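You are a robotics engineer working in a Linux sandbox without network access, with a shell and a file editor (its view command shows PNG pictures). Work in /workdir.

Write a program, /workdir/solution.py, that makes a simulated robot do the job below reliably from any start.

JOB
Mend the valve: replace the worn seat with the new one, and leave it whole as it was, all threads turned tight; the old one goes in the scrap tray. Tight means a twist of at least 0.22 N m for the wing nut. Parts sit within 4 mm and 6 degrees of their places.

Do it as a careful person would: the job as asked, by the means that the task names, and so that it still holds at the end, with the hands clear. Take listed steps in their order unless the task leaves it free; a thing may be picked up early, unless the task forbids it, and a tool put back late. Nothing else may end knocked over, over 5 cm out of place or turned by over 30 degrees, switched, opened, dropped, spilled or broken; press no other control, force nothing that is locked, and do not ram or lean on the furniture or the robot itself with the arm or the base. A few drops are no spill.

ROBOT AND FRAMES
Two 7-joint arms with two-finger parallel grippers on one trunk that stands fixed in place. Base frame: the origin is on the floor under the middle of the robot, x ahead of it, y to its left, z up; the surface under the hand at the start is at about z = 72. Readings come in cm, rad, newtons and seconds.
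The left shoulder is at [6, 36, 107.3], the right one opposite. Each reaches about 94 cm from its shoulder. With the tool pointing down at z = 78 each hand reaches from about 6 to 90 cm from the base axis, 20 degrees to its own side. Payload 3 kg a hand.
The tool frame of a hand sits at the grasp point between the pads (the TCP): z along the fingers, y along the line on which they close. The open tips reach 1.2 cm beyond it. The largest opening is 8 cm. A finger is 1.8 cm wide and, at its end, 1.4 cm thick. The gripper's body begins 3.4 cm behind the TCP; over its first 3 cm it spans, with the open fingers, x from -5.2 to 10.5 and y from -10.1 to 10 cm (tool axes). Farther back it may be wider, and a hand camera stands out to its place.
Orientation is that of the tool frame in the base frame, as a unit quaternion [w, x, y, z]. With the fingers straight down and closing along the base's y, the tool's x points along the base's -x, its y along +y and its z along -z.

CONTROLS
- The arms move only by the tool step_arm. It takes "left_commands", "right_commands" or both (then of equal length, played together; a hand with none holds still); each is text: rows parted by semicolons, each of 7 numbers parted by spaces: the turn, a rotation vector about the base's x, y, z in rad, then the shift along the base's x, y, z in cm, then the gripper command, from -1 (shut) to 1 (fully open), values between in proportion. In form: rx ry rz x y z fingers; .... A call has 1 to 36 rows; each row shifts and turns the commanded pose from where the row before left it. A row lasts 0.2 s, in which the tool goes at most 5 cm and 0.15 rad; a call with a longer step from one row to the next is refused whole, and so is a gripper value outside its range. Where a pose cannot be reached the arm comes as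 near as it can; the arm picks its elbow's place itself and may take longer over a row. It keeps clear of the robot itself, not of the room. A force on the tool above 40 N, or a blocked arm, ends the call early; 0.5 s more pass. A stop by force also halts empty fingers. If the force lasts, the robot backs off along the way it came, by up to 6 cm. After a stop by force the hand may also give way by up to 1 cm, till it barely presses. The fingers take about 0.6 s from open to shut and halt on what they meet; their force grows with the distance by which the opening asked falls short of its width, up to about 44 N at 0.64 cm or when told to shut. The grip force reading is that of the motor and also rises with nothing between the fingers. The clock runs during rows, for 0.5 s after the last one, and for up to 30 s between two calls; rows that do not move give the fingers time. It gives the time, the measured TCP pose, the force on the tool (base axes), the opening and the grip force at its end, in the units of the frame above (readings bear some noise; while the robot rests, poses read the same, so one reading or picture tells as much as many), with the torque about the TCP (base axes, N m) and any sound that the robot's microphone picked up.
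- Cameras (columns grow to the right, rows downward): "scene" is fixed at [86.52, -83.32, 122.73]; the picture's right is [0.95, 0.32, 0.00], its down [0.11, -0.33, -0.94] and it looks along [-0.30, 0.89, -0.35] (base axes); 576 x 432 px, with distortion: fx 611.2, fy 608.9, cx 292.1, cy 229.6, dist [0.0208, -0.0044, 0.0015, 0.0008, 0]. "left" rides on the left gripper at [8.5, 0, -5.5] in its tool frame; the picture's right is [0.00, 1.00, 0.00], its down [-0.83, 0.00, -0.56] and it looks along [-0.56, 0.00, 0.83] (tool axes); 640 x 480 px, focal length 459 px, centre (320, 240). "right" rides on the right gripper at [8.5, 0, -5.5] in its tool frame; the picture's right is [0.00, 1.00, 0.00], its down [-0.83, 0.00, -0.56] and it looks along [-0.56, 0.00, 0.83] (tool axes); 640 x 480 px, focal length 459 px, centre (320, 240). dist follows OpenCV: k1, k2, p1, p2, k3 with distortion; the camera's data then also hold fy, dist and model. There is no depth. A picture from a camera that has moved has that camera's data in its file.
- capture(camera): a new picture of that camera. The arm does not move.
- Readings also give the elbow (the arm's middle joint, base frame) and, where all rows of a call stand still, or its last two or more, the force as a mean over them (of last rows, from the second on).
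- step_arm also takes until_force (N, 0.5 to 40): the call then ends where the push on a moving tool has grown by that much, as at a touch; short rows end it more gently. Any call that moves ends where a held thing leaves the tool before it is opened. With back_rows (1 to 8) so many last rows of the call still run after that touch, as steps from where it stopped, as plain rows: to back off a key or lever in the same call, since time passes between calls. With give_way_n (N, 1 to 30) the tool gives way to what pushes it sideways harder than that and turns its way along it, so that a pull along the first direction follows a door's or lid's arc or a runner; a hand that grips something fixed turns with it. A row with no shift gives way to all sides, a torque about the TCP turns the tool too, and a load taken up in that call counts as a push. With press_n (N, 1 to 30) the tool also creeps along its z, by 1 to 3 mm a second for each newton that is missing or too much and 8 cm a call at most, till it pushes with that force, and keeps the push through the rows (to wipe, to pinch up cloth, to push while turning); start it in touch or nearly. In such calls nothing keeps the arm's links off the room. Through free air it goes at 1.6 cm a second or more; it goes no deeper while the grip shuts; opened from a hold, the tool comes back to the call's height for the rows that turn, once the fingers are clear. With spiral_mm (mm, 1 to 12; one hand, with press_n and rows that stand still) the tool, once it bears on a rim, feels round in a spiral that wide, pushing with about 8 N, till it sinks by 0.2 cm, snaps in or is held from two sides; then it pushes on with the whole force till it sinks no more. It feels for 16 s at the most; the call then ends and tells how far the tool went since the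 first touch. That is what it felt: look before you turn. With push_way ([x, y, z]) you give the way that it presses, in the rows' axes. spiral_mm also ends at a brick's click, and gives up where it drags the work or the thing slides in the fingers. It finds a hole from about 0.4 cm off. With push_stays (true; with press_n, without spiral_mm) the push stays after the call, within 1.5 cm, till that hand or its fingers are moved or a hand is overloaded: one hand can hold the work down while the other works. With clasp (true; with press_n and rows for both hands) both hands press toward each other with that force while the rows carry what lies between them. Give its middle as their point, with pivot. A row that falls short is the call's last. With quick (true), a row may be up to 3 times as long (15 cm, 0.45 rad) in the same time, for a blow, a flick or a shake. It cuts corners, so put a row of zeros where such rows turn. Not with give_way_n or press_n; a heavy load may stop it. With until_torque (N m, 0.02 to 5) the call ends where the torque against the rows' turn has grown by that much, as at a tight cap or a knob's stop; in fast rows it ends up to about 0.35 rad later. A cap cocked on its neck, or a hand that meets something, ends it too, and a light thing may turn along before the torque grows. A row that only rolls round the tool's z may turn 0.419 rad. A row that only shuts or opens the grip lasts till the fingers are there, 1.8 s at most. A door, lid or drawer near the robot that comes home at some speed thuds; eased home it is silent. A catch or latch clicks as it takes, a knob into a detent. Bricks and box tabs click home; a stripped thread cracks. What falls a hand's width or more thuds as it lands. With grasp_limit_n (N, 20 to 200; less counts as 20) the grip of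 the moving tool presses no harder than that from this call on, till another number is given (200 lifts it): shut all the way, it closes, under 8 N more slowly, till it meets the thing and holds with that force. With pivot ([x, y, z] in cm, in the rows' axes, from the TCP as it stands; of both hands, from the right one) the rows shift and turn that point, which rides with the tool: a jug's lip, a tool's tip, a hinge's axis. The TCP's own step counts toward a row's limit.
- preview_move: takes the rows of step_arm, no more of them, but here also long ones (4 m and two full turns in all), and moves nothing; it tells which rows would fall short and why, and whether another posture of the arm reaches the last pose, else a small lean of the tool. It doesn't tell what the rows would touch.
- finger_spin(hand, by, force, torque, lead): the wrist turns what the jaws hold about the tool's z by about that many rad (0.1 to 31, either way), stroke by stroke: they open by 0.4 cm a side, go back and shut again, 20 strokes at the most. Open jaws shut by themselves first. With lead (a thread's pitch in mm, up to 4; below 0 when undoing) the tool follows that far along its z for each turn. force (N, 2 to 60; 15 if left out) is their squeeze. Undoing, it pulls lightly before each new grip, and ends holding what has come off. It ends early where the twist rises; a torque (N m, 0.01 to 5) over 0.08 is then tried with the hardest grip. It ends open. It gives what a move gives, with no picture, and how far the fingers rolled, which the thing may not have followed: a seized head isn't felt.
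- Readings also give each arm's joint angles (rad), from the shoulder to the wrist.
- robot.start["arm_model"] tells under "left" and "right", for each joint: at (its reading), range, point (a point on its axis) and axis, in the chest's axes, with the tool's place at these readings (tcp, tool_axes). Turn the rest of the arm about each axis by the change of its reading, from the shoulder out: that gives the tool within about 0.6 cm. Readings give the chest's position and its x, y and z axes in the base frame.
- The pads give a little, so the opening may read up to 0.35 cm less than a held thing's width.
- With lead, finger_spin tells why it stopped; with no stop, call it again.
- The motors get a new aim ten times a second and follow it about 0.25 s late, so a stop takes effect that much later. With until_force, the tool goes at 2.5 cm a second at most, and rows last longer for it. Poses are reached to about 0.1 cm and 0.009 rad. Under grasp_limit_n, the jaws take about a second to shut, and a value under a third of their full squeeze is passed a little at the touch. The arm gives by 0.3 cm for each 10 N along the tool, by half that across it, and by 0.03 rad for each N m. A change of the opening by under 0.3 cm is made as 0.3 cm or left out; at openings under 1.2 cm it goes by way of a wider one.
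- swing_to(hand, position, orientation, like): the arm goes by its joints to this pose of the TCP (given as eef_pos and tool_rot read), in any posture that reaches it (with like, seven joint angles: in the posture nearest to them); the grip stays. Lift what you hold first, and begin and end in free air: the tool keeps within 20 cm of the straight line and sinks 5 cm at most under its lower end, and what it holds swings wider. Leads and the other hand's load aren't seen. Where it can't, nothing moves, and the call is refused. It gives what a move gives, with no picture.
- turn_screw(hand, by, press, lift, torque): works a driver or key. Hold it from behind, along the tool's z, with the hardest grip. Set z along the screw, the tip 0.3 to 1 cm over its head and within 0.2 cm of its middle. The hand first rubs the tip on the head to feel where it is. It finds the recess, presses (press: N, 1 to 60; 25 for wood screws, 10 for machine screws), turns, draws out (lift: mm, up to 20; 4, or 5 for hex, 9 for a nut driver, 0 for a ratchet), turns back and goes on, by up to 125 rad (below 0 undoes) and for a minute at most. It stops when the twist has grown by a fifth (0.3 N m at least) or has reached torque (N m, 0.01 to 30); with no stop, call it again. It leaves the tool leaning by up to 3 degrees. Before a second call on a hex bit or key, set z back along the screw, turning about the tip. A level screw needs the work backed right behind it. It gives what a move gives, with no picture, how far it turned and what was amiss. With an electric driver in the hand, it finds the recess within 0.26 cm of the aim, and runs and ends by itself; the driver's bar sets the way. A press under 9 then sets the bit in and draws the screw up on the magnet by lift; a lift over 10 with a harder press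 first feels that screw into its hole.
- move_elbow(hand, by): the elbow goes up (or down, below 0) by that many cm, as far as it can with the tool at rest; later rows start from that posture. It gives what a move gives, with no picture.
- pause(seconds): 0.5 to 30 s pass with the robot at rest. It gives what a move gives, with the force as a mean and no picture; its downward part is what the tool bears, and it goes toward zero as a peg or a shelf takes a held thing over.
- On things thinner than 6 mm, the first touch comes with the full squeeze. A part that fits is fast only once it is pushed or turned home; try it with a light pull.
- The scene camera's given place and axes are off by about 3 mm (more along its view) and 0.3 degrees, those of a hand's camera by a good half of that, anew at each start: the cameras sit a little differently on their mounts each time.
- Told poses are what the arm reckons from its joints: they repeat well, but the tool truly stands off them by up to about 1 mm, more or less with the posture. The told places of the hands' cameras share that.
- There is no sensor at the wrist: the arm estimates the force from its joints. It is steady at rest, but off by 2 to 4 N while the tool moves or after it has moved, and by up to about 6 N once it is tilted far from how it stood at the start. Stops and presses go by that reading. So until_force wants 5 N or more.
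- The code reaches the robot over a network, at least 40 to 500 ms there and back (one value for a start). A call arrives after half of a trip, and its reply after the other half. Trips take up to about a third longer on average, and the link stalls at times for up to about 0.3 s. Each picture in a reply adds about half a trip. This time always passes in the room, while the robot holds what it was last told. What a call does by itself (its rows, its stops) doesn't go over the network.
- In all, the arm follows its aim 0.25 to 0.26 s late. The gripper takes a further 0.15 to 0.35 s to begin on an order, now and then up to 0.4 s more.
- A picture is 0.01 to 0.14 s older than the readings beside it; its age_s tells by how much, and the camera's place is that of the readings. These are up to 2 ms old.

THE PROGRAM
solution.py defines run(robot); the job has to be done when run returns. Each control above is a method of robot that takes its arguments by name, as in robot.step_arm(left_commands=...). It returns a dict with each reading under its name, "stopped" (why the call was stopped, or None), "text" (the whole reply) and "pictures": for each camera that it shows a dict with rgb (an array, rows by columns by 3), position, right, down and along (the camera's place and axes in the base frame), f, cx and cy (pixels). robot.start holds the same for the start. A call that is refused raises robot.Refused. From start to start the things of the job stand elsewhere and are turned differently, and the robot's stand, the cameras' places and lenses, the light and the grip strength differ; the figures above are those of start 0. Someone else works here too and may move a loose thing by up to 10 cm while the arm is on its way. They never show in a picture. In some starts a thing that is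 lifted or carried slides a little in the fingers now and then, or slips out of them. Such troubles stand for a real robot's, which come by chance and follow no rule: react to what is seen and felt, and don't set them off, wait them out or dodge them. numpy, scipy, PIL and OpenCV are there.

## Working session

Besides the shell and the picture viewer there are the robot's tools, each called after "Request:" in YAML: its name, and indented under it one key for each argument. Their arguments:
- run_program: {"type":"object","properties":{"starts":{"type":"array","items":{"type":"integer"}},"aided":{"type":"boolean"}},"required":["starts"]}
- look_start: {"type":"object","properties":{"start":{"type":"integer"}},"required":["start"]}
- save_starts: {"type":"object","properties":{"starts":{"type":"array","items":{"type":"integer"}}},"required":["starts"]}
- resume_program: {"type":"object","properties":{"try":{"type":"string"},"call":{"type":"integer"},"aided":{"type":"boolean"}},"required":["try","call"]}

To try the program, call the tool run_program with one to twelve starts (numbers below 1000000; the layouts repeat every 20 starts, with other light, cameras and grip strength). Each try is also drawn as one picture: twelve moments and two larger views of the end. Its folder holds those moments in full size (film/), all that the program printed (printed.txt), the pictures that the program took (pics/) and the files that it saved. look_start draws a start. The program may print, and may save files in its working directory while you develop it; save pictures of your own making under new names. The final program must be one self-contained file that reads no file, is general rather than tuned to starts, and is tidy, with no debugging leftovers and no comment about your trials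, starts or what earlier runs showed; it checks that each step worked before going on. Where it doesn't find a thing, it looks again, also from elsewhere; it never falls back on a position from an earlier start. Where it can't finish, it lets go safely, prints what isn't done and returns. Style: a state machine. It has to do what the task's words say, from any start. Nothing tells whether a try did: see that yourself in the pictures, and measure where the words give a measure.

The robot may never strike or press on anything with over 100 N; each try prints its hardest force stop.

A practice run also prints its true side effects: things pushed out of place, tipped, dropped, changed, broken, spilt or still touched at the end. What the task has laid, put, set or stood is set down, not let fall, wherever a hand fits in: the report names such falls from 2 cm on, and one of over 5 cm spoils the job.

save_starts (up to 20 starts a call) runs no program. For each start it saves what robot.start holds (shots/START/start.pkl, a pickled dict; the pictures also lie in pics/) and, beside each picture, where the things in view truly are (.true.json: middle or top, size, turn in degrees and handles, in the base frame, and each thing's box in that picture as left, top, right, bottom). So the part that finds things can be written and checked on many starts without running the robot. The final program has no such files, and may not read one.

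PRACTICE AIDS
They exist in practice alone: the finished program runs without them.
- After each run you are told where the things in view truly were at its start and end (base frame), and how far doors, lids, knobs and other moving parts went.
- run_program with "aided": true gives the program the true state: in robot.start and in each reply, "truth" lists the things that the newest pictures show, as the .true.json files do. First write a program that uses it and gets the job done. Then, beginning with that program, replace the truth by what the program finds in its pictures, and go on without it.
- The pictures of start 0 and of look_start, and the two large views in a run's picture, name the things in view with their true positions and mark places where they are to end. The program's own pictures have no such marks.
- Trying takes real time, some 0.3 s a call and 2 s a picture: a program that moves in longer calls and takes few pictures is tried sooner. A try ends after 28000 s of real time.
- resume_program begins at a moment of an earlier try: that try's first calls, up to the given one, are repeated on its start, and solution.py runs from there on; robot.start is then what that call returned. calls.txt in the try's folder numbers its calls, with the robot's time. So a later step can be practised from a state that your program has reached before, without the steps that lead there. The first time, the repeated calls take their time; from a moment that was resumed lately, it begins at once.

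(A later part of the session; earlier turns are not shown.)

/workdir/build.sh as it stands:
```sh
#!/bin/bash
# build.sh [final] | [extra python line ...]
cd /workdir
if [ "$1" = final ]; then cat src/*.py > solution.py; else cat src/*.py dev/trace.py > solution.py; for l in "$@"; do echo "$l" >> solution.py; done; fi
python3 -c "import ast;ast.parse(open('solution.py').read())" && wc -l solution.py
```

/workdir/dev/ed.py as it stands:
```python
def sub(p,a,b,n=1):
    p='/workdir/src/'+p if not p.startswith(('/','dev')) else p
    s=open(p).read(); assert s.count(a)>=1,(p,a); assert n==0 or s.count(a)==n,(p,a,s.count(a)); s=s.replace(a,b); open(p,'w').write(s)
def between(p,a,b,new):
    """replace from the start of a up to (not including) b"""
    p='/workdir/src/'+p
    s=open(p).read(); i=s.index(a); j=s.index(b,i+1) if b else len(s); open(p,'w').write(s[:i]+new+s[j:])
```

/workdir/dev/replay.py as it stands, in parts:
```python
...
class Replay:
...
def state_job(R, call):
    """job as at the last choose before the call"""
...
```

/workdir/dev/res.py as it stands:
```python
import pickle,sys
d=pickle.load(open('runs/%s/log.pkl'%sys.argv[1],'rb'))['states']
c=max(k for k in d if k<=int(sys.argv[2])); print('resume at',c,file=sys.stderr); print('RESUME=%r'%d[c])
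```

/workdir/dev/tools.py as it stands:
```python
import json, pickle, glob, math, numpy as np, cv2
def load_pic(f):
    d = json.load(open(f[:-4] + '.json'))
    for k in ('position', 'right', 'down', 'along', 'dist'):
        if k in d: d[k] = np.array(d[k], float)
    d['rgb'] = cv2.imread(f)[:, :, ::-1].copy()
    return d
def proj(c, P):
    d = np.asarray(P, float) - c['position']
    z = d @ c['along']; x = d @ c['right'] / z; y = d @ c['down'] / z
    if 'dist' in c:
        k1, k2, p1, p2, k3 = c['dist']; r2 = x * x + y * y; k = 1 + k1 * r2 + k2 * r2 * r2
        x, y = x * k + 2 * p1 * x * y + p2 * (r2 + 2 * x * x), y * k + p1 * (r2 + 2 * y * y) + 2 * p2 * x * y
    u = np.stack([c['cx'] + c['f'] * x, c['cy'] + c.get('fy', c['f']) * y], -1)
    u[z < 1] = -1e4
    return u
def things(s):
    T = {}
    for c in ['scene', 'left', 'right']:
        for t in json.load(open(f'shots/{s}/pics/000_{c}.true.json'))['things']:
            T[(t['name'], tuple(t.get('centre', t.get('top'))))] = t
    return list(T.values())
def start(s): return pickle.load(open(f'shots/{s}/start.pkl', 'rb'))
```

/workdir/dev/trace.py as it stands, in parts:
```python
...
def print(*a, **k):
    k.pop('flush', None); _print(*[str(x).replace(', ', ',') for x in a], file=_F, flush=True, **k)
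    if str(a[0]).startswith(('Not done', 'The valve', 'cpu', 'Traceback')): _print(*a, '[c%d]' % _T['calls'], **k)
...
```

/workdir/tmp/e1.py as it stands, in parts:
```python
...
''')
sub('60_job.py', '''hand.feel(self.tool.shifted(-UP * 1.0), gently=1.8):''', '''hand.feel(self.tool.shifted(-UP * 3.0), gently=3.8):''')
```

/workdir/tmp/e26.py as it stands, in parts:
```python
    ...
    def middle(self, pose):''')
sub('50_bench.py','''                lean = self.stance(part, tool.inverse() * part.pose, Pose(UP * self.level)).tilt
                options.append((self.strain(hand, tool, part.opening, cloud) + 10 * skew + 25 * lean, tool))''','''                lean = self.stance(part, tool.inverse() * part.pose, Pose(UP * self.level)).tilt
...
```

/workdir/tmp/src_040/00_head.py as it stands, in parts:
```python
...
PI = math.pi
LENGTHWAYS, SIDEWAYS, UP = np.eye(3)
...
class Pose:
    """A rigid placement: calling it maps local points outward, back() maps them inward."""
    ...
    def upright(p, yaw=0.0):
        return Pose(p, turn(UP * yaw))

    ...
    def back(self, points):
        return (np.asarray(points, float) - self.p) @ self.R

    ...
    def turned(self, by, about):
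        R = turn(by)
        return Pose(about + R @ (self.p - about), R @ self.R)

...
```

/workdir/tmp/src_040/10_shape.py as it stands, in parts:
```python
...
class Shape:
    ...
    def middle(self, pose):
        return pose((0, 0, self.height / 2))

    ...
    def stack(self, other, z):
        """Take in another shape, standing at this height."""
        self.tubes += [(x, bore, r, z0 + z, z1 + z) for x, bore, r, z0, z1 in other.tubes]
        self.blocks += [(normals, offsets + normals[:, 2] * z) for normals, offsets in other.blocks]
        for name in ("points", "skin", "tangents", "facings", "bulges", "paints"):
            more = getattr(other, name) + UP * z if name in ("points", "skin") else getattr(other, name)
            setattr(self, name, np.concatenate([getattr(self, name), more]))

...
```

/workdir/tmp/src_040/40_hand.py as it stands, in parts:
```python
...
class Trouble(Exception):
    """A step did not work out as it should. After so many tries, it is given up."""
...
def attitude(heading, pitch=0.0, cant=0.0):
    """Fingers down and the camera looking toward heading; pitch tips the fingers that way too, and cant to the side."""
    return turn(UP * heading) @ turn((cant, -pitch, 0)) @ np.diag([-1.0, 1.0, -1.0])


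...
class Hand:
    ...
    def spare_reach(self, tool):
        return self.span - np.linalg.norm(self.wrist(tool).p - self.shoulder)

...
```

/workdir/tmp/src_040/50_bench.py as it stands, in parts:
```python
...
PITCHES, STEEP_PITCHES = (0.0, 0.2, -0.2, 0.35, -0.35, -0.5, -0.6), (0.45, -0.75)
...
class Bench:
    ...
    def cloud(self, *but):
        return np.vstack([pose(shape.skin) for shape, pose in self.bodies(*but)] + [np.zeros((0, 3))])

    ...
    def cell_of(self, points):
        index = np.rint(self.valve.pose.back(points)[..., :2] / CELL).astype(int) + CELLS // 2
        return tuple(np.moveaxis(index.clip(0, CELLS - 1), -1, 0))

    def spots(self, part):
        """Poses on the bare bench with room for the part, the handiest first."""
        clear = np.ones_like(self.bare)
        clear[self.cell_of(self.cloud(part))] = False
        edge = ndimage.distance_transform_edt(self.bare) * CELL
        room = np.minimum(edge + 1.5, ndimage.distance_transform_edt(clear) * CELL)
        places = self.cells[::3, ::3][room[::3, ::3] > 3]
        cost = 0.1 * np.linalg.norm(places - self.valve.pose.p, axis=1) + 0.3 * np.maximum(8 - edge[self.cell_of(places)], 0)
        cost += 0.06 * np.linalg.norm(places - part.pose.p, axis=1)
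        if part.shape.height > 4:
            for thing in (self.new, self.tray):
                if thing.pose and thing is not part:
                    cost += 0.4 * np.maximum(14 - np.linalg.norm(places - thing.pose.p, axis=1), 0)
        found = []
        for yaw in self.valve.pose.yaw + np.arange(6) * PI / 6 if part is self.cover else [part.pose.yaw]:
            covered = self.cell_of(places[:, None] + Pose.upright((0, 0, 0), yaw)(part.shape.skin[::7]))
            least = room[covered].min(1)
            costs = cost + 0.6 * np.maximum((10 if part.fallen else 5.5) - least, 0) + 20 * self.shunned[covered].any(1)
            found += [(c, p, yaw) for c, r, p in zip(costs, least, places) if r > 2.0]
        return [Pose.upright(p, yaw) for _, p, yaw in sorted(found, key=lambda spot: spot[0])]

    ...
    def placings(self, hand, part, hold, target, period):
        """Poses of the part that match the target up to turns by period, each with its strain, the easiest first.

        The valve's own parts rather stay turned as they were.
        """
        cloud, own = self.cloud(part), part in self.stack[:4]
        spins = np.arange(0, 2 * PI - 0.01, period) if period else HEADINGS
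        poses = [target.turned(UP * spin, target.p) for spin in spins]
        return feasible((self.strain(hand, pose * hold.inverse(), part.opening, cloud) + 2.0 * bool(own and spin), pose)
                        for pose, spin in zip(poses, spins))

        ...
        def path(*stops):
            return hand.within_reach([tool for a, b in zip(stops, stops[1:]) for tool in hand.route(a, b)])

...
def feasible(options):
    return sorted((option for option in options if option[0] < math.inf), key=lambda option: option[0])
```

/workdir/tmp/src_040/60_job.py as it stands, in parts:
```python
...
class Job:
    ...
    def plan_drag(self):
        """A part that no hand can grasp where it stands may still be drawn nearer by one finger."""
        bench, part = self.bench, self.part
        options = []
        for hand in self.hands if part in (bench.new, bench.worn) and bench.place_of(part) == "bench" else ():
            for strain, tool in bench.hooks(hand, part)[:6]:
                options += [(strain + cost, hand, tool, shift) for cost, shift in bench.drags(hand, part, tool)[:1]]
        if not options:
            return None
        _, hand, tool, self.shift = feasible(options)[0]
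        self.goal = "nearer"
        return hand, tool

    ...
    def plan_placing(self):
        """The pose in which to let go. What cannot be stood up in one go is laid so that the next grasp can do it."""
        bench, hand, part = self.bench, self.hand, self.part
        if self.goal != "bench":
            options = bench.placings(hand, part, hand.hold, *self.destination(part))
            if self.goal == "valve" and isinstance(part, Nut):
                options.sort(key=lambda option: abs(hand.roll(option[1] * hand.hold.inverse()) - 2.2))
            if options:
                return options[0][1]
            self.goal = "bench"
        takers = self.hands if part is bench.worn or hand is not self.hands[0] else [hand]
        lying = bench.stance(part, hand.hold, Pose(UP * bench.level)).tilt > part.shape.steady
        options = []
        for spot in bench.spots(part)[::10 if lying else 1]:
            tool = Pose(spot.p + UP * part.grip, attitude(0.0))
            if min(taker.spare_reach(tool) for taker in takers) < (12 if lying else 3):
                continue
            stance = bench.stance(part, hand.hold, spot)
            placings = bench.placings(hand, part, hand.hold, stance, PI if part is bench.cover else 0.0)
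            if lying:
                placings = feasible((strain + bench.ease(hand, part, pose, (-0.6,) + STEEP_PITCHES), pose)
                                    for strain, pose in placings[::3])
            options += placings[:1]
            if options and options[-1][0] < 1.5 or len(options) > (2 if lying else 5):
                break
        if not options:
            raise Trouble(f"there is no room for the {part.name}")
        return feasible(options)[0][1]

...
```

```bash
cd /workdir; sed -i "s#'src/#'#" tmp/e30.py; python3 tmp/e30.py;  ./build.sh "$(python3 dev/res.py 035_start37 189)" "STOP_IF=lambda s,st: st.__name__=='locate' and s.part.name=='worn seat'"; sed -n 185,275p runs/035_start42/trace.txt | cut -c1-220
```

```text
2288 solution.py
      c143 t414 r n4  p[76.33,-0.17,89.26] err[0.07,-0.11,0.11] roll1.48 w7.99 F[2,0,1] M-0.05
      c145 t418 r n12  p[72.84,-1.46,89.13] err[0.07,-0.03,-0.02] roll-0.10 w7.99 F[1,1,1] M-0.13
    seek score 0.86
== c146 t418 size_up cover bench
Found: cover askew FLIPPED [73.86,1.02,72.07] yaw130 tilt0.0 uvz[-6.4,11.0,0.0] cpu207 [73.9,1.0,74.7] [([74.0,1.1,74.6],-50.0,180)]
== c146 t418 choose cover bench
== c146 t418 locate cover bench
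      c147 t422 r n12  p[73.85,1.21,84.26] err[-0.01,0.19,0.06] roll0.82 w6.89 F[-1,-1,0] M-0.03 pitch-0.50 joints[0.3,1.1,0.4,1.1,-1.0,1.2,-1.2] j7roll-0.45
    sight c148 cover 0.92 [73.81,1.13,72.06] yaw130 tilt0.8 d[-0.05,0.11,-0.01] [([74.0,1.1,74.6],-50.0,180)]
      c149 t424 r n1  p[73.85,1.21,84.24] err[0.04,0.08,0.05] roll0.82 w6.89 F[-1,-1,0] M-0.03 pitch-0.50 joints[0.3,1.1,0.4,1.1,-1.0,1.2,-1.2] j7roll-0.44
== c149 t424 grasp cover bench
      c150 t427 r n15 f8 p[73.87,1.17,77.14] err[0.06,0.04,-0.05] roll0.76 w6.89 F[0,0,0] M-0.10 pitch-0.50 joints[0.3,1.2,0.4,1.0,-1.1,1.1,-1.2] j7roll-0.40
      c151 t429 r n2  p[73.83,1.13,77.15] err[0.02,0.0,-0.04] roll0.76 w5.59 F[1,0,0] M-0.09 pitch-0.51 joints[0.3,1.2,0.4,1.0,-1.1,1.1,-1.2] j7roll-0.40
== c151 t429 lift cover bench
      c152 t431 r n6 f30 p[73.88,1.08,79.65] err[0.07,-0.05,-0.04] roll0.78 w5.59 F[0,-1,-2] M-0.12 pitch-0.50 joints[0.3,1.1,0.4,1.1,-1.0,1.1,-1.2] j7roll-0.41
== c152 t431 turn_over cover bench
      c154 t441 r n38  p[48.05,-4.5,104.02] err[0.04,0.02,-0.05] roll-0.43 w5.59 F[0,0,-1] M0.56 pitch0.28 joints[-1.1,0.4,1.4,2.5,1.6,1.1,-1.3] j7roll-0.52
      c155 t445 l n14  p[47.95,4.58,104.1] err[-0.06,0.1,0.03] roll1.99 w7.99 F[0,0,-2] M0.39 pitch-1.28 joints[0.4,0.1,-0.2,2.5,1.8,1.4,0.3] j7roll1.08
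    hold c156 cover 0.84 [-2.26,-0.12,4.55] d[0.21,-0.12,0.1] rot[0.6,0.8,0.3] [([49.0,-2.1,104.3],151.0,83)]
      c157 t446 l n1  p[49.47,2.13,104.37] err[0.03,0.05,0.06] roll2.00 w7.99 F[-2,-1,-1] M0.59 pitch-1.28 joints[0.5,0.1,-0.1,2.4,1.8,1.4,0.3] j7roll1.10
      c158 t449 l n8 f12 p[49.42,-1.11,104.22] err[-0.02,0.31,-0.1] roll2.00 w7.99 F[-1,8,-2] M-0.13 pitch-1.28 joints[0.5,0.1,-0.1,2.4,1.9,1.3,0.3] j7roll1.10
      c159 t451 l n2  p[49.13,-1.46,104.23] err[-0.31,-0.04,-0.09] roll2.01 w4.19 F[-7,3,-1] M-0.16 pitch-1.29 joints[0.5,0.1,-0.1,2.4,1.9,1.3,0.3] j7roll1.11
      c160 t454 l n2  p[49.09,-1.43,104.2] err[-0.35,-0.01,-0.12] roll2.02 w7.94 F[3,2,0] M0.17 pitch-1.29 joints[0.5,0.1,-0.1,2.4,1.9,1.3,0.3] j7roll1.12
      c161 t455 l n3  p[49.42,7.57,104.32] err[-0.03,-0.01,0.02] roll2.00 w7.99 F[0,0,-1] M0.25 pitch-1.29 joints[0.4,0.1,-0.2,2.5,1.7,1.5,0.3] j7roll1.10
      c162 t459 l n14  p[40.04,36.04,110.01] err[0.03,0.04,-0.06] roll0.78 w7.99 F[-2,-2,-1] M-0.19
Trouble: the other hand did not get the cover.
== c162 t459 back_off cover bench
      c163 t461 r n7 f20 p[48.07,-4.45,107.0] err[0.04,0.06,-0.04] roll-0.50 w5.59 F[0,0,-1] M0.37 pitch0.28 joints[-1.3,0.4,1.6,2.5,1.6,1.1,-1.2] j7roll-0.45
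== c163 t461 carry cover bench
      c164 t466 r n18  p[41.75,-9.32,84.2] err[-0.03,0.01,0.05] roll-1.99 w5.59 F[0,1,-1] M0.00 pitch-0.50 joints[-1.6,-0.4,2.2,2.4,1.1,1.0,0.5] j7roll1.26
    hold c165 cover 0.83 [-1.44,-0.15,4.9] d[0.82,-0.04,0.35] rot[0.4,11.6,0.7] [([41.3,-8.9,81.7],135.0,167)]
    clutter 0
      c166 t468 r n2  p[41.64,-9.33,84.28] err[-0.03,-0.09,0.1] roll-2.05 w5.59 F[0,0,-1] M-0.03
== c166 t468 set_down cover bench
      c167 t474 r n30 f6 p[41.66,-9.26,77.24] err[-0.01,-0.01,-0.0] roll-2.02 w5.59 F[1,-1,-2] M-0.06 STOP
== c167 t474 release cover bench
      c168 t475 r n2  p[41.67,-9.26,77.25] err[0.0,-0.01,0.01] roll-2.02 w6.89 F[1,-1,0] M-0.05
      c169 t477 r n5 f15 p[41.7,-9.33,79.22] err[0.03,-0.08,-0.02] roll-2.03 w6.89 F[1,0,-1] M-0.09
      c170 t478 r n2  p[41.62,-9.32,84.15] err[-0.05,-0.07,-0.09] roll-2.06 w6.89 F[0,0,1] M0.02
    sight c171 cover 0.91 [41.54,-9.1,72.06] yaw-45 tilt0.0 d[-0.01,0.13,-0.01] [([41.6,-9.1,74.6],135.0,180)]
Trouble: the cover does not show where it was put.
== c171 t478 back_off cover bench
      c172 t480 r n2  p[41.63,-9.3,84.17] err[-0.01,-0.02,-0.03] roll-2.06 w6.89 F[0,0,2] M0.02
      c173 t482 r n5 f15 p[41.62,-9.31,86.24] err[-0.02,-0.03,0.04] roll-2.07 w6.89 F[0,-1,0] M0.10
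      c174 t484 r n2  p[41.61,-9.3,91.17] err[-0.03,-0.02,-0.03] roll-2.11 w6.89 F[0,1,0] M-0.01
== c174 t484 choose cover bench
== c174 t484 seek cover bench
      c175 t486 r n4  p[39.32,-7.58,87.97] err[-0.03,0.02,0.04] roll-2.09 w7.99 F[1,-2,0] M-0.08
      c177 t490 r n12  p[40.04,-11.31,88.0] err[0.01,-0.02,0.07] roll-0.44 w7.99 F[0,-1,0] M-0.18
    search c178 2 shots 0.38 [41.33,-9.12,72.07] yaw135 tilt0.0
    seek score 0.85
== c178 t490 size_up cover bench
Found: cover askew FLIPPED [41.51,-9.14,72.07] yaw135 tilt0.0 uvz[-22.1,-19.0,-0.0] cpu10 [41.5,-9.1,74.7] [([41.6,-9.1,74.6],135.0,180)]
== c178 t490 choose cover bench
== c178 t490 locate cover bench
      c179 t502 r n10  p[41.56,-9.06,83.89] err[0.05,0.08,0.02] roll0.92 w6.89 F[0,-1,0] M-0.05
    sight c180 cover 0.87 [41.49,-9.09,72.05] yaw135 tilt0.3 d[-0.02,0.05,-0.02] [([41.6,-9.1,74.6],135.0,180)]
      c181 t504 r n1  p[41.53,-9.06,83.89] err[0.04,0.03,0.04] roll0.92 w6.89 F[0,-1,0] M-0.08
== c181 t504 grasp cover bench
      c182 t508 r n15 f8 p[41.47,-9.03,76.84] err[-0.02,0.06,-0.01] roll0.92 w6.89 F[1,0,2] M-0.02
      c183 t510 r n2  p[41.48,-9.06,76.84] err[-0.01,0.03,-0.01] roll0.92 w5.59 F[0,0,2] M-0.01
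== c183 t510 lift cover bench
      c184 t512 r n6 f30 p[41.52,-9.07,79.3] err[0.03,0.02,-0.05] roll0.92 w5.59 F[0,0,-2] M-0.14
== c184 t512 turn_over cover bench
      c186 t521 r n38  p[47.89,-4.43,104.07] err[-0.12,0.09,0.0] roll-0.42 w5.59 F[1,0,-1] M0.48 pitch0.29 joints[-1.7,-0.1,2.0,2.5,1.9,1.5,-1.3] j7roll-0.47
      c187 t525 l n14  p[48.03,4.54,104.08] err[0.02,0.06,0.01] roll2.00 w7.99 F[1,2,-2] M-0.02 pitch-1.29 joints[0.4,0.1,-0.1,2.5,1.8,1.4,0.3] j7roll1.09
    hold c188 cover 0.86 [0.19,-0.08,4.73] d[0.16,-0.08,-0.06] rot[0.2,0.2,0.2] [([47.7,-2.2,104.0],0.0,90)]
      c189 t526 l n1  p[47.77,2.13,103.84] err[0.03,0.03,-0.1] roll1.99 w7.99 F[2,1,0] M0.15 pitch-1.29 joints[0.5,0.1,-0.1,2.5,1.9,1.4,0.3] j7roll1.08
      c190 t529 l n8 f12 p[47.71,-1.41,103.98] err[-0.03,-0.01,0.05] roll1.99 w7.99 F[0,2,-1] M0.16 pitch-1.29 joints[0.5,0.1,-0.1,2.4,1.9,1.3,0.3] j7roll1.08
      c191 t530 l n2  p[47.72,-1.39,103.99] err[-0.02,0.01,0.06] roll1.99 w3.48 F[0,2,0] M0.21 pitch-1.29 joints[0.5,0.1,-0.1,2.4,1.9,1.3,0.3] j7roll1.08
      c192 t532 r n2  p[47.88,-4.45,104.05] err[-0.07,0.03,-0.02] roll-0.42 w7.99 F[0,-1,1] M0.36 pitch0.29 joints[-1.7,-0.1,2.0,2.5,1.9,1.5,-1.3] j7roll-0.47
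      c193 t534 r n3  p[47.85,-13.48,104.09] err[-0.09,-0.0,-0.0] roll-0.43 w7.99 F[1,0,2] M0.54 pitch0.29 joints[-1.8,-0.0,1.8,2.5,1.6,1.6,-1.3] j7roll-0.48
      c194 t537 r n12  p[39.97,-36.02,110.22] err[-0.04,-0.02,0.15] roll-0.79 w7.99 F[0,-1,3] M-0.07
== c194 t537 carry cover bench
      c195 t545 l n35  p[63.85,10.78,82.54] err[-0.05,-0.2,-0.04] roll-1.67 w3.48 F[-4,-2,0] M0.03
    hold c196 cover 0.81 [0.17,-0.16,3.21] d[0.21,-0.17,-0.3] rot[0.0,0.0,-0.3] [([63.8,10.8,81.8],105.0,0)]
    clutter 0
      c197 t547 l n1  p[63.7,10.71,82.3] err[-0.03,-0.05,0.02] roll-1.68 w3.48 F[-2,0,1] M-0.03
== c197 t547 set_down cover bench
      c198 t552 l n28 f6 p[63.79,10.68,75.39] err[0.06,-0.08,-0.0] roll-1.68 w3.48 F[-4,0,3] M0.10 STOP
== c198 t552 release cover bench
      c199 t554 l n2  p[63.68,10.74,75.38] err[-0.05,-0.02,-0.01] roll-1.68 w4.89 F[-2,-1,0] M-0.01
      c200 t557 l n5 f15 p[63.71,10.71,77.27] err[-0.02,-0.05,-0.12] roll-1.68 w4.89 F[-3,0,0] M-0.04
      c201 t558 l n2  p[63.73,10.7,82.32] err[-0.0,-0.06,-0.07] roll-1.68 w4.89 F[-2,-1,-1] M0.06
    sight c202 cover 0.94 [63.74,10.87,72.13] yaw105 tilt0.0 d[-0.16,-0.01,0.06] [([63.7,10.7,74.6],105.0,0)]
== c202 t558 choose cover bench
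== c202 t558 locate stem guide bench
      c203 t564 l n21  p[40.0,35.92,109.95] err[-0.01,-0.08,-0.12] roll0.79 w4.89 F[-2,0,-1] M0.03
      c204 t568 r n15  p[70.54,-11.27,89.82] err[-0.04,0.04,-0.12] roll-0.76 w6.89 F[0,-1,0] M-0.19
    sight c205 stem guide 0.87 [70.6,-11.27,81.06] yaw-45 tilt0.5 d[0.02,0.04,-0.01] [([70.6,-11.2,82.0],-45.0,0)]
      c206 t569 r n1  p[70.66,-11.21,89.99] err[0.06,0.06,0.06] roll-0.76 w6.89 F[1,-2,0] M-0.28resume at 189
```

Request:
resume_program:
  try: "035_start37"
  call: 189

```text
start 37: the program ran to its end; ended at 572 s after 91 calls; force stops 0; side effects: cv poppet on the floor; picture: runs/042_start37/film.png
truly, at the start (base frame, cm): new seat middle [55.6, -9.1, 72.8], turned 51.0 degrees; valve barrel middle [67.1, -7.7, 79.0], turned -45.0 degrees; stem guide middle [67.1, -7.7, 82.0], turned -45.0 degrees; outlet cover middle [67.1, -7.7, 84.9], turned -45.0 degrees; wing nut middle [62.4, -3.0, 84.3], turned -45.0 degrees; wing nut middle [71.8, -12.4, 84.3], turned -45.0 degrees; scrap top [44.6, 4.3, 72.4], turned -34.0 degrees; leaflet middle [75.0, 13.5, 85.3], turned -41.0 degrees; scrap tray middle [44.6, 4.3, 73.2], turned -34.0 degrees
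truly, at the end (base frame, cm): new seat middle [50.1, -6.8, 72.8], turned -36.0 degrees; valve poppet middle [58.8, -19.4, 3.2], turned -157.0 degrees; valve barrel middle [43.5, -10.8, 74.5], turned -49.0 degrees; stem guide middle [53.8, -11.6, 73.0], turned -30.0 degrees; outlet cover middle [68.9, -30.1, 74.6], turned -15.0 degrees; wing nut middle [56.2, -19.3, 73.2], turned -3.0 degrees; wing nut middle [79.5, -19.4, 73.2], turned 120.0 degrees; worn seat middle [67.1, -7.7, 77.3], turned -45.0 degrees; scrap top [44.6, 4.3, 72.4], turned -34.0 degrees
Not done: the poppet was not found again; the new seat is not in its place; the poppet is not in its place; the barrel is not in its place; the stem guide is not in its place; the cover is not in its place; the first wing nut is not in its place; the second wing nut is not in its place; the worn seat is not in the scrap tray. [c90]
cpu 62 s, clock 572, calls 91, troubles 5 [c91]
```

```bash
cd /workdir; grep -v "^      c.* n[12]  " runs/042_start37/trace.txt | cut -c1-200 | head -120
```

```text
== c0 t0 choose  
== c0 t0 locate poppet bench
      c1 t400 r n19  p[62.6,7.82,80.46] err[0.01,0.07,0.05] roll-0.39 w2.52 F[0,1,1] M-0.15
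    sight c2 poppet 0.74 [61.68,3.44,73.98] yaw169 tilt103.1 d[-0.01,0.08,0.01] 
== c3 t401 grasp poppet bench
      c4 t404 r n15 f12 p[62.62,7.86,73.39] err[0.05,0.03,-0.04] roll-0.38 w2.52 F[-2,0,1] M-0.09
== c5 t406 lift poppet bench
      c6 t407 r n6 f30 p[62.61,7.85,75.87] err[0.04,0.02,-0.06] roll-0.38 w1.09 F[-1,0,-1] M-0.20
== c6 t407 carry poppet bench
      c7 t418 r n22  p[50.57,-29.84,80.34] err[0.14,-0.11,-0.05] roll2.47 w1.09 F[0,0,0] M0.02
    hold c8 poppet 0.86 [4.48,0.08,-1.7] d[0.18,0.11,-0.16] rot[-0.1,2.3,1.3] 
    clutter 0
== c9 t419 set_down poppet bench
      c10 t424 r n45 f6 p[50.29,-29.76,73.58] err[0.09,0.0,0.0] roll2.48 w1.09 F[-1,1,1] M0.03 STOP
== c10 t424 release poppet bench
      c12 t427 r n5 f15 p[50.26,-29.73,75.51] err[0.06,0.03,-0.07] roll2.48 w2.59 F[0,1,0] M-0.20
== c13 t428 choose poppet bench
== c13 t428 seek poppet bench
      c14 t429 r n4  p[57.48,-27.71,88.38] err[0.05,0.05,0.04] roll2.48 w8.00 F[0,1,0] M-0.07
      c16 t432 r n12  p[55.6,-31.08,88.3] err[-0.02,-0.03,-0.04] roll0.96 w8.00 F[-1,-1,0] M0.07
    search c17 2 shots 0.49 [52.48,-28.9,72.0] yaw-0 tilt0.0
    seek score 0.74
== c17 t432 size_up poppet bench
Found: poppet askew [53.66,-28.28,75.07] yaw-61 tilt114.9 uvz[5.1,-24.0,3.1] cpu7 [51.1,-29.7,73.7] 
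== c17 t432 choose poppet bench
== c17 t432 locate poppet bench
      c18 t443 r n10  p[50.04,-30.28,80.22] err[0.03,0.01,-0.02] roll-0.41 w2.52 F[0,1,1] M0.05
    sight c19 poppet 0.51 [52.93,-28.67,75.06] yaw-61 tilt115.6 d[-0.73,-0.39,-0.01] 
== c19 t443 choose poppet bench
== c19 t443 locate poppet bench
    sight c21 poppet 0.45 [52.41,-29.06,75.06] yaw-63 tilt115.3 d[-0.52,-0.39,-0.0] 
Trouble: the poppet is not where it was.
== c21 t446 back_off poppet bench
      c23 t448 r n5 f15 p[49.27,-30.64,82.32] err[0.01,-0.01,-0.01] roll-0.37 w2.52 F[-1,-1,1] M-0.26
== c24 t449 choose poppet bench
== c24 t449 seek poppet bench
      c27 t454 r n12  p[54.19,-31.0,87.88] err[0.01,0.01,0.02] roll1.17 w8.00 F[-1,0,0] M0.02
    search c28 2 shots 0.17 [53.33,-28.14,72.0] yaw0 tilt0.0
    seek score 0.71
== c28 t454 size_up poppet bench
Found: poppet askew [53.65,-28.19,75.05] yaw-59 tilt114.7 uvz[5.0,-24.0,3.0] cpu4 [51.1,-29.6,73.7] 
== c28 t454 choose poppet bench
== c28 t454 locate poppet bench
      c29 t462 r n12  p[50.01,-30.23,80.23] err[-0.0,0.02,-0.01] roll-0.40 w2.52 F[-1,0,2] M0.12
    sight c30 poppet 0.51 [52.98,-28.6,75.04] yaw-59 tilt116.0 d[-0.67,-0.41,-0.01] 
== c30 t462 choose poppet bench
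== c30 t462 locate poppet bench
    sight c32 poppet 0.41 [52.43,-28.78,75.04] yaw-59 tilt115.8 d[-0.55,-0.18,-0.0] 
Trouble: the poppet is not where it was.
== c32 t465 back_off poppet bench
      c34 t468 r n5 f15 p[49.33,-30.65,82.2] err[-0.0,-0.04,-0.07] roll-0.35 w2.52 F[0,-1,0] M-0.15
== c35 t469 choose poppet bench
== c35 t469 seek poppet bench
      c38 t474 r n12  p[54.27,-30.92,87.81] err[0.02,0.01,-0.05] roll1.19 w7.98 F[-1,1,0] M-0.06
    search c39 2 shots 0.17 [53.25,-28.29,72.0] yaw0 tilt0.0
    seek score 0.71
== c39 t474 size_up poppet bench
Found: poppet askew [53.63,-28.25,75.09] yaw-62 tilt115.1 uvz[5.0,-24.0,3.1] cpu4 [51.1,-29.7,73.7] 
== c39 t474 choose poppet bench
== c39 t474 locate poppet bench
      c40 t482 r n12  p[49.97,-30.25,80.25] err[-0.02,0.01,0.01] roll-0.41 w2.50 F[0,0,2] M-0.03
    sight c41 poppet 0.48 [52.83,-28.74,75.09] yaw-63 tilt115.5 d[-0.8,-0.49,-0.0] 
== c41 t482 choose poppet bench
== c41 t482 locate poppet bench
    sight c43 poppet 0.47 [52.52,-28.93,75.08] yaw-65 tilt115.4 d[-0.31,-0.18,-0.0] 
== c44 t486 grasp poppet bench
      c45 t489 r n15 f12 p[48.85,-30.86,73.34] err[0.01,-0.01,-0.03] roll-0.35 w2.50 F[-1,0,2] M-0.02
Trouble: the fingers did not get the poppet.
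== c46 t491 back_off poppet bench
      ! 48 ['heard: thud']
      c48 t495 r n5 f15 p[48.84,-30.86,75.27] err[-0.0,-0.01,-0.1] roll-0.35 w2.62 F[-2,0,1] M-0.37
== c49 t496 choose poppet bench
== c49 t496 seek poppet bench
      c50 t498 r n3  p[50.13,-30.13,87.85] err[-0.04,0.03,-0.01] roll-0.43 w8.00 F[0,1,1] M0.06
      c52 t501 r n12  p[53.78,-31.13,87.86] err[0.03,0.15,0.0] roll1.16 w8.00 F[-1,1,1] M-0.12
    search c53 2 shots 0.01 [47.11,-30.02,72.0] yaw-0 tilt0.0
    search c55 1 shots 0.00 None
    search c55 1 shots 0.00 None
      c56 t517 r n9  p[53.49,-28.71,90.98] err[-0.08,0.06,0.06] roll2.37 w8.00 F[-1,-1,1] M-0.02
    search c57 1 shots 0.00 None
    search c57 1 shots 0.00 None
      c58 t522 r n24  p[66.98,-28.66,92.1] err[-0.1,0.18,-0.13] roll-0.76 w8.00 F[-1,0,2] M0.10
    search c59 1 shots 0.00 None
    search c59 1 shots 0.00 None
      c60 t524 r n5  p[60.0,-16.66,92.14] err[-0.08,0.06,-0.09] roll-0.97 w8.00 F[0,1,1] M-0.01
    search c61 1 shots 0.00 None
    search c61 1 shots 0.00 None
      c62 t526 r n5  p[46.09,-16.69,92.25] err[0.01,0.03,0.02] roll-1.07 w8.00 F[0,2,1] M-0.16
    search c63 1 shots 0.00 None
    search c63 1 shots 0.00 None
      c64 t528 r n5  p[39.07,-28.84,92.27] err[-0.01,0.0,0.04] roll-0.84 w8.00 F[0,1,1] M-0.11
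    search c65 1 shots 0.01 [39.6,-26.93,72.0] yaw-0 tilt0.0
    search c65 1 shots 0.03 [43.89,-23.06,73.97] yaw-47 tilt107.0
      c66 t530 r n5  p[46.06,-41.03,92.32] err[-0.02,-0.06,0.09] roll-0.53 w8.00 F[-1,1,1] M-0.07
    search c67 1 shots 0.02 [46.0,-36.12,72.0] yaw-0 tilt0.0
    search c67 1 shots 0.05 [45.63,-34.38,73.97] yaw29 tilt105.5
      c68 t532 r n5  p[60.09,-40.99,92.12] err[0.01,-0.02,-0.11] roll-0.55 w8.00 F[0,0,1] M0.09
    search c69 1 shots 0.03 [53.94,-35.35,72.0] yaw-0 tilt0.0
    search c69 1 shots 0.04 [56.29,-35.93,72.74] yaw-121 tilt47.2
Trouble: the poppet was not found again.
== c69 t532 choose poppet bench
== c69 t532 seek poppet bench
      c70 t535 r n6  p[49.94,-29.8,87.83] err[-0.06,-0.03,-0.03] roll-0.61 w8.00 F[0,0,1] M-0.08
      c72 t538 r n12  p[53.35,-31.36,87.88] err[-0.02,0.08,0.02] roll1.02 w8.00 F[-1,1,1] M0.02
    search c73 2 shots 0.01 [46.72,-29.32,72.0] yaw0 tilt0.0
    search c75 1 shots 0.00 None
    search c75 1 shots 0.00 None
      c76 t553 r n10  p[53.54,-28.75,90.99] err[-0.03,0.02,0.07] roll2.36 w8.00 F[-1,-1,0] M-0.02
    search c77 1 shots 0.00 None
    search c77 1 shots 0.00 None
      c78 t558 r n24  p[66.98,-28.7,92.12] err[-0.1,0.14,-0.11] roll-0.76 w8.00 F[0,0,1] M0.09
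    search c79 1 shots 0.00 None
    search c79 1 shots 0.00 None
      c80 t560 r n5  p[60.06,-16.72,92.18] err[-0.02,-0.0,-0.05] roll-0.97 w8.00 F[-1,1,1] M-0.05
    search c81 1 shots 0.00 None
    search c81 1 shots 0.00 None
      c82 t562 r n5  p[45.98,-16.7,92.26] err[-0.1,0.02,0.03] roll-1.07 w8.00 F[0,2,1] M0.13
    search c83 1 shots 0.00 None
    search c83 1 shots 0.00 None
      c84 t563 r n5  p[39.05,-28.83,92.24] err[-0.03,0.01,0.01] roll-0.84 w8.00 F[0,1,2] M0.00
```

View /workdir/runs/042_start37/film.png

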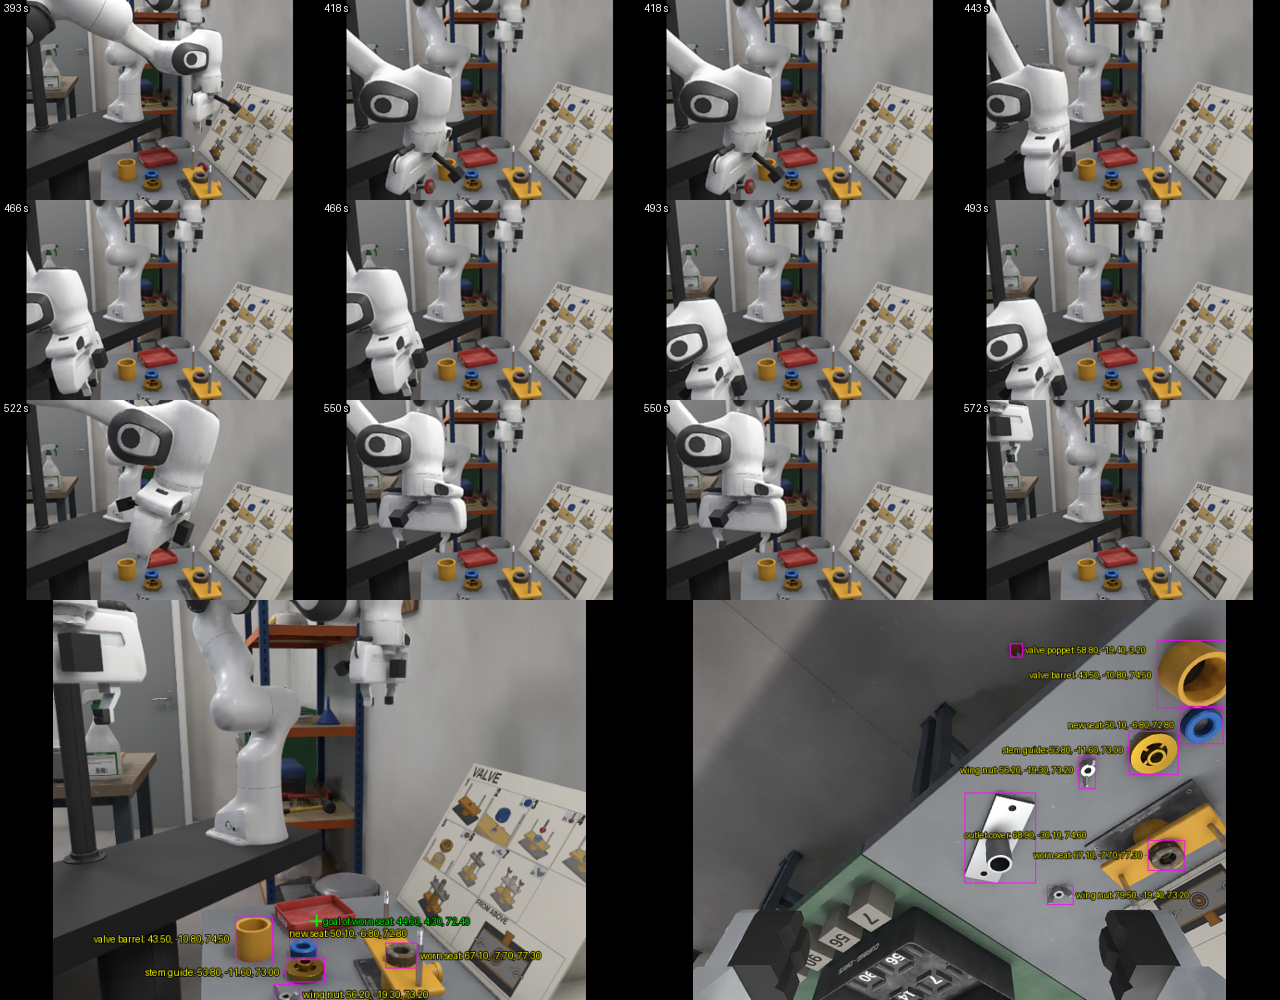

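```bash
cd /workdir; cat tmp/d37.py; cat dev/plan.py; cat dev/ed.py
```

```text
exec(open('dev/replay.py').read())
R=Replay('035_start37'); j=state_job(R,189); b=j.bench
j.part=p=b.stack[0]; j.goal='bench'; R.n=189
st=j.locate
for i in range(3): st=st()
h=j.hand
im=np.dstack([b.bare*120]*3).astype(np.uint8); im[b.cell_of(b.cloud(p))]=(0,200,255)
sp=b.spots(p)
for k,s in enumerate(sp):
    ok=h.spare_reach(Pose(s.p+UP*p.grip,attitude(0.0)))>=12
    im[b.cell_of(s.p)]=(0,255-min(k,200),0) if ok else (0,0,255-min(k,200))
    if k%10==0 and k<120: print(k, b.valve.pose.back(s.p).round(1), ok, round(h.spare_reach(Pose(s.p+UP*p.grip,attitude(0.0))),1))
cv2.imwrite('tmp/m.png',cv2.resize(im,None,fx=4,fy=4,interpolation=0))
"""offline: run the planner over the whole job with true poses"""
import sys, glob, time; sys.path.insert(0,'dev')
from tools import *
exec(''.join(open(f).read() for f in sorted(glob.glob('src/*.py'))))
class R:
    Refused=KeyError
    def __init__(s,st): s.start=st
def setup(s, seat=None):
    T=things(s); g=lambda n:[t for t in T if t['name']==n]
    j=Job(R(start(s))); b=j.bench
    v=(g('valve barrel') or g('outlet cover'))[0]; y=math.radians((g('outlet cover') or [v])[0]['yaw'])
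    b.valve.pose=Pose.upright((*v['centre'][:2],72),y); b.place_valve(b.valve.pose)
    j.hands.sort(key=lambda h:apart(h.shoulder,b.valve.pose.p)); j.hand=j.hands[0]
    b.new.pose=Pose((*g('new seat')[0]['centre'][:2],72)) if seat is None else Pose(b.valve.pose((*seat,0)))
    t=g('scrap tray'); b.tray.pose=Pose.upright((*t[0]['centre'][:2],72),math.radians(t[0]['yaw'])) if t else Pose.upright(b.valve.pose((-22,0,0)),y)
    l=g('leaflet')
    if l:
        ly=math.radians(l[0]['yaw']); b.leaflet.pose=Pose.upright(Pose.upright((*l[0]['centre'][:2],72),ly)((0,-9.65,0)),ly)
    else: b.leaflet.pose=Pose.upright(b.valve.pose((8.6,7.4,0) if s==11 else (0,16,0)),y)
    steps=(np.arange(CELLS)-CELLS//2)*CELL; U,V=np.meshgrid(steps,steps,indexing='ij')
    L=b.leaflet.pose.back(b.cells)
    b.bare=(abs(U)<32)&(V>-26)&(V<18)&~((abs(L[...,0])<22)&(L[...,1]>-1))&~((abs(U)<9.5)&(abs(V)<6))
    for th in (b.new,b.tray): b.bare&=np.linalg.norm(b.cells-th.pose.p,axis=2)>th.shape.radius+0.5
    for h in j.hands: h.pose=h.aim=Pose((h.shoulder[0]+34,h.shoulder[1],110),attitude(0.0))
    return j
def pitch(tool): return math.asin(-tool.R[2,0])
def play(j, only=None, verbose=True):
    b=j.bench; out=[]
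    for n in range(30):
        st=j.choose()
        if st.__name__!='locate' or j.goal=='tight': break
        part=j.part
        try: hand,tool=j.plan_grasp() or j.plan_drag()
        except Trouble as e: out.append('!!'+str(e)); break
        j.hand=hand; hand.aim=hand.pose=tool; cl=hand.clearance(tool,part.opening,b.cloud(part),72)
        hand.part,hand.hold=part,tool.inverse()*part.pose; g0=j.goal
        try: tg=j.plan_placing()
        except Trouble as e: out.append('!!'+str(e)); break
        t2=tg*hand.hold.inverse(); hand.aim=hand.pose=t2; hand.part=None
        part.pose,part.place=tg,j.goal
        odd=abs(pitch(tool))>0.01 or hand is not j.hands[0] or cl<0.55 or g0!=j.goal or (part in(b.new,b.worn) and j.goal=='bench')
        if verbose>1 or odd: out.append('%s>%s[%s p%.2f c%.1f uv%s]'%(part.name,j.goal,hand.side[0],pitch(tool),cl,np.round(b.valve.pose.back(tg.p)[:2]).astype(int).tolist()))
    else: out.append('!!loop')
    return out
if __name__=='__main__':
    for s in map(int,sys.argv[2:]) if sys.argv[2:] else range(20):
        t=time.time(); o=play(setup(s),verbose=int(sys.argv[1])); print(s,'%.0fs'%(time.time()-t),' '.join(o))
def sub(p,a,b,n=1):
    p='/workdir/src/'+p if not p.startswith(('/','dev')) else p
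    s=open(p).read(); assert s.count(a)>=1,(p,a); assert n==0 or s.count(a)==n,(p,a,s.count(a)); s=s.replace(a,b); open(p,'w').write(s)
def between(p,a,b,new):
    """replace from the start of a up to (not including) b"""
    p='/workdir/src/'+p
    s=open(p).read(); i=s.index(a); j=s.index(b,i+1) if b else len(s); open(p,'w').write(s[:i]+new+s[j:])
```

```bash
cd /workdir; cp tmp/src_040/* src/; cat > tmp/e30.py <<'EOF'
import sys; sys.path.insert(0,'dev')
from ed import *
between('50_bench.py','    def spots(self, part):','        clear = np.ones_like','''    def spots(self, part, takers, lying):
        """Poses on the bare bench with room for the part and in the takers' reach, each with its cost, the handiest first.

        A lying part may roll, and it takes a slanting hand to right it, so it stays far from the edge and well in reach.
        """
''')
sub('50_bench.py','''        cost = 0.1 * np.linalg.norm(places - self.valve.pose.p, axis=1) + 0.3 * np.maximum(8 - edge[self.cell_of(places)], 0)
        cost += 0.06 * np.linalg.norm(places - part.pose.p, axis=1)
''','''        spare = np.array([min(hand.spare_reach(Pose(p + UP * part.grip, attitude(0.0))) for hand in takers) for p in places])
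        cost = 0.1 * np.linalg.norm(places - self.valve.pose.p, axis=1) + 0.06 * np.linalg.norm(places - part.pose.p, axis=1)
        cost += (0.3 + 2.0 * lying) * np.maximum(8 - edge[self.cell_of(places)], 0)
        cost += np.where(spare < 3, math.inf, 0.6 * lying * np.maximum(12 - spare, 0))
''')
sub('50_bench.py','''        return [Pose.upright(p, yaw) for _, p, yaw in sorted(found, key=lambda spot: spot[0])]''','''        return [(c, Pose.upright(p, yaw)) for c, p, yaw in feasible(found)]''')
between('60_job.py','''        for spot in bench.spots(part)[::10''','''        if not options:
            raise Trouble(f"there is no room''','''        for cost, spot in bench.spots(part, takers, lying)[::4 if lying else 1]:
            stance = bench.stance(part, hand.hold, spot)
            placings = bench.placings(hand, part, hand.hold, stance, PI if part is bench.cover else 0.0)
            if lying:
                placings = feasible((cost + strain + bench.ease(hand, part, pose, (-0.6,) + STEEP_PITCHES), pose)
                                    for strain, pose in placings[::3])
            options += placings[:1]
            if options and options[-1][0] < 1.5 + cost * lying or len(options) > 5:
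                break
''')
EOF
python3 tmp/e30.py; cat > tmp/d37.py <<'EOF'
exec(open('dev/replay.py').read())
import time
R=Replay('035_start37'); j=state_job(R,189); b=j.bench
j.part=p=b.stack[0]; j.goal='bench'; R.n=189
st=j.locate
for i in range(3): st=st()
h=j.hand
im=np.dstack([b.bare*120]*3).astype(np.uint8); im[b.cell_of(b.cloud(p))]=(0,200,255)
sp=b.spots(p,[h],True)
for k,(c,s) in enumerate(sp):
    im[b.cell_of(s.p)]=(0,255-min(2*k,200),0)
    if k%4==0 and k<30: print(k, round(c,1), b.valve.pose.back(s.p).round(1), round(h.spare_reach(Pose(s.p+UP*p.grip,attitude(0.0))),1))
_e=b.ease
def ease(*a):
    r=_e(*a); print('%.1f'%r,end=' '); return r
b.ease=ease
t=time.process_time(); tg=j.plan_placing(); print('\n',time.process_time()-t, b.valve.pose.back(p.shape.middle(tg)))
im[b.cell_of(tg(p.shape.skin))]=(0,0,255)
cv2.imwrite('tmp/m.png',cv2.resize(im,None,fx=4,fy=4,interpolation=0))
EOF
OMP_NUM_THREADS=1 python3 tmp/d37.py
```

```text
0 8.0 [  5.  -17.5  -0. ] 26.0
4 10.1 [ 24.5 -17.5   0. ] 13.8
8 11.2 [ 21.5 -19.   -0. ] 17.0
12 12.1 [  5.  -20.5  -0. ] 28.4
16 12.9 [  2.  -20.5   0. ] 30.0
20 13.2 [21.5 -2.5  0. ] 4.6
24 13.4 [23.  -2.5 -0. ] 3.7
28 13.5 [21.5 -4.   0. ] 5.8
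5.3 5.5 8.2 7.9 6.3 5.8 5.1 4.8 21.7 6.6 6.9 7.2 21.1 21.3 7.7 5.6 5.5 22.6 8.8 22.2 7.2 5.5 9.5 4.8 7.0 21.7 8.0 22.8 21.6 47.1 26.8 50.5 49.1 47.5 
 11.746152895000002 [  3.69351086 -22.43547194   1.24872016]
```

View /workdir/tmp/m.png

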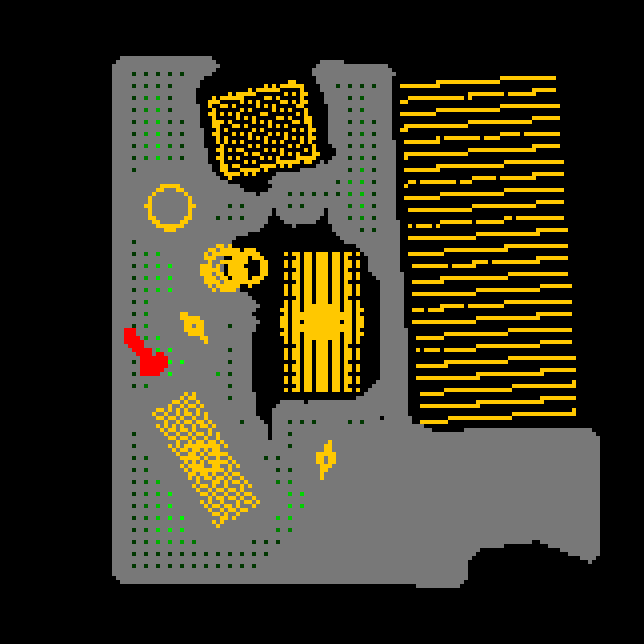

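```bash
cd /workdir; python3 - <<'EOF'
import sys; sys.path.insert(0,'dev')
from ed import *
sub('50_bench.py','poses = [target.turned(UP * spin, target.p) for spin in spins]','poses = [target.turned(UP * spin, part.shape.middle(target)) for spin in spins]')
EOF
OMP_NUM_THREADS=1 python3 tmp/d37.py | tail -2; OMP_NUM_THREADS=1 python3 dev/plan.py 1 2>&1 | cut -c1-250
```

```text
10.3 21.8 21.4 21.4 23.5 7.8 46.5 21.1 10.7 6.9 6.7 11.2 21.1 5.5 5.2 5.6 5.7 22.2 22.4 21.2 5.1 5.2 28.7 9.7 48.1 6.1 5.5 
 9.074896991 [  5.         -17.5          1.24872017]
0 3s 
1 2s 
2 2s 
3 2s 
4 3s 
5 3s 
6 2s 
7 10s new seat>nearer[l p-0.50 c1.6 uv[0, 0]]
8 3s new seat>valve[r p-0.00 c0.5 uv[0, 0]]
9 3s 
10 3s 
11 2s 
12 2s 
13 2s 
14 2s 
15 3s new seat>bench[r p-0.20 c0.6 uv[25, -19]]
16 3s 
17 2s 
18 2s 
19 3s 
```

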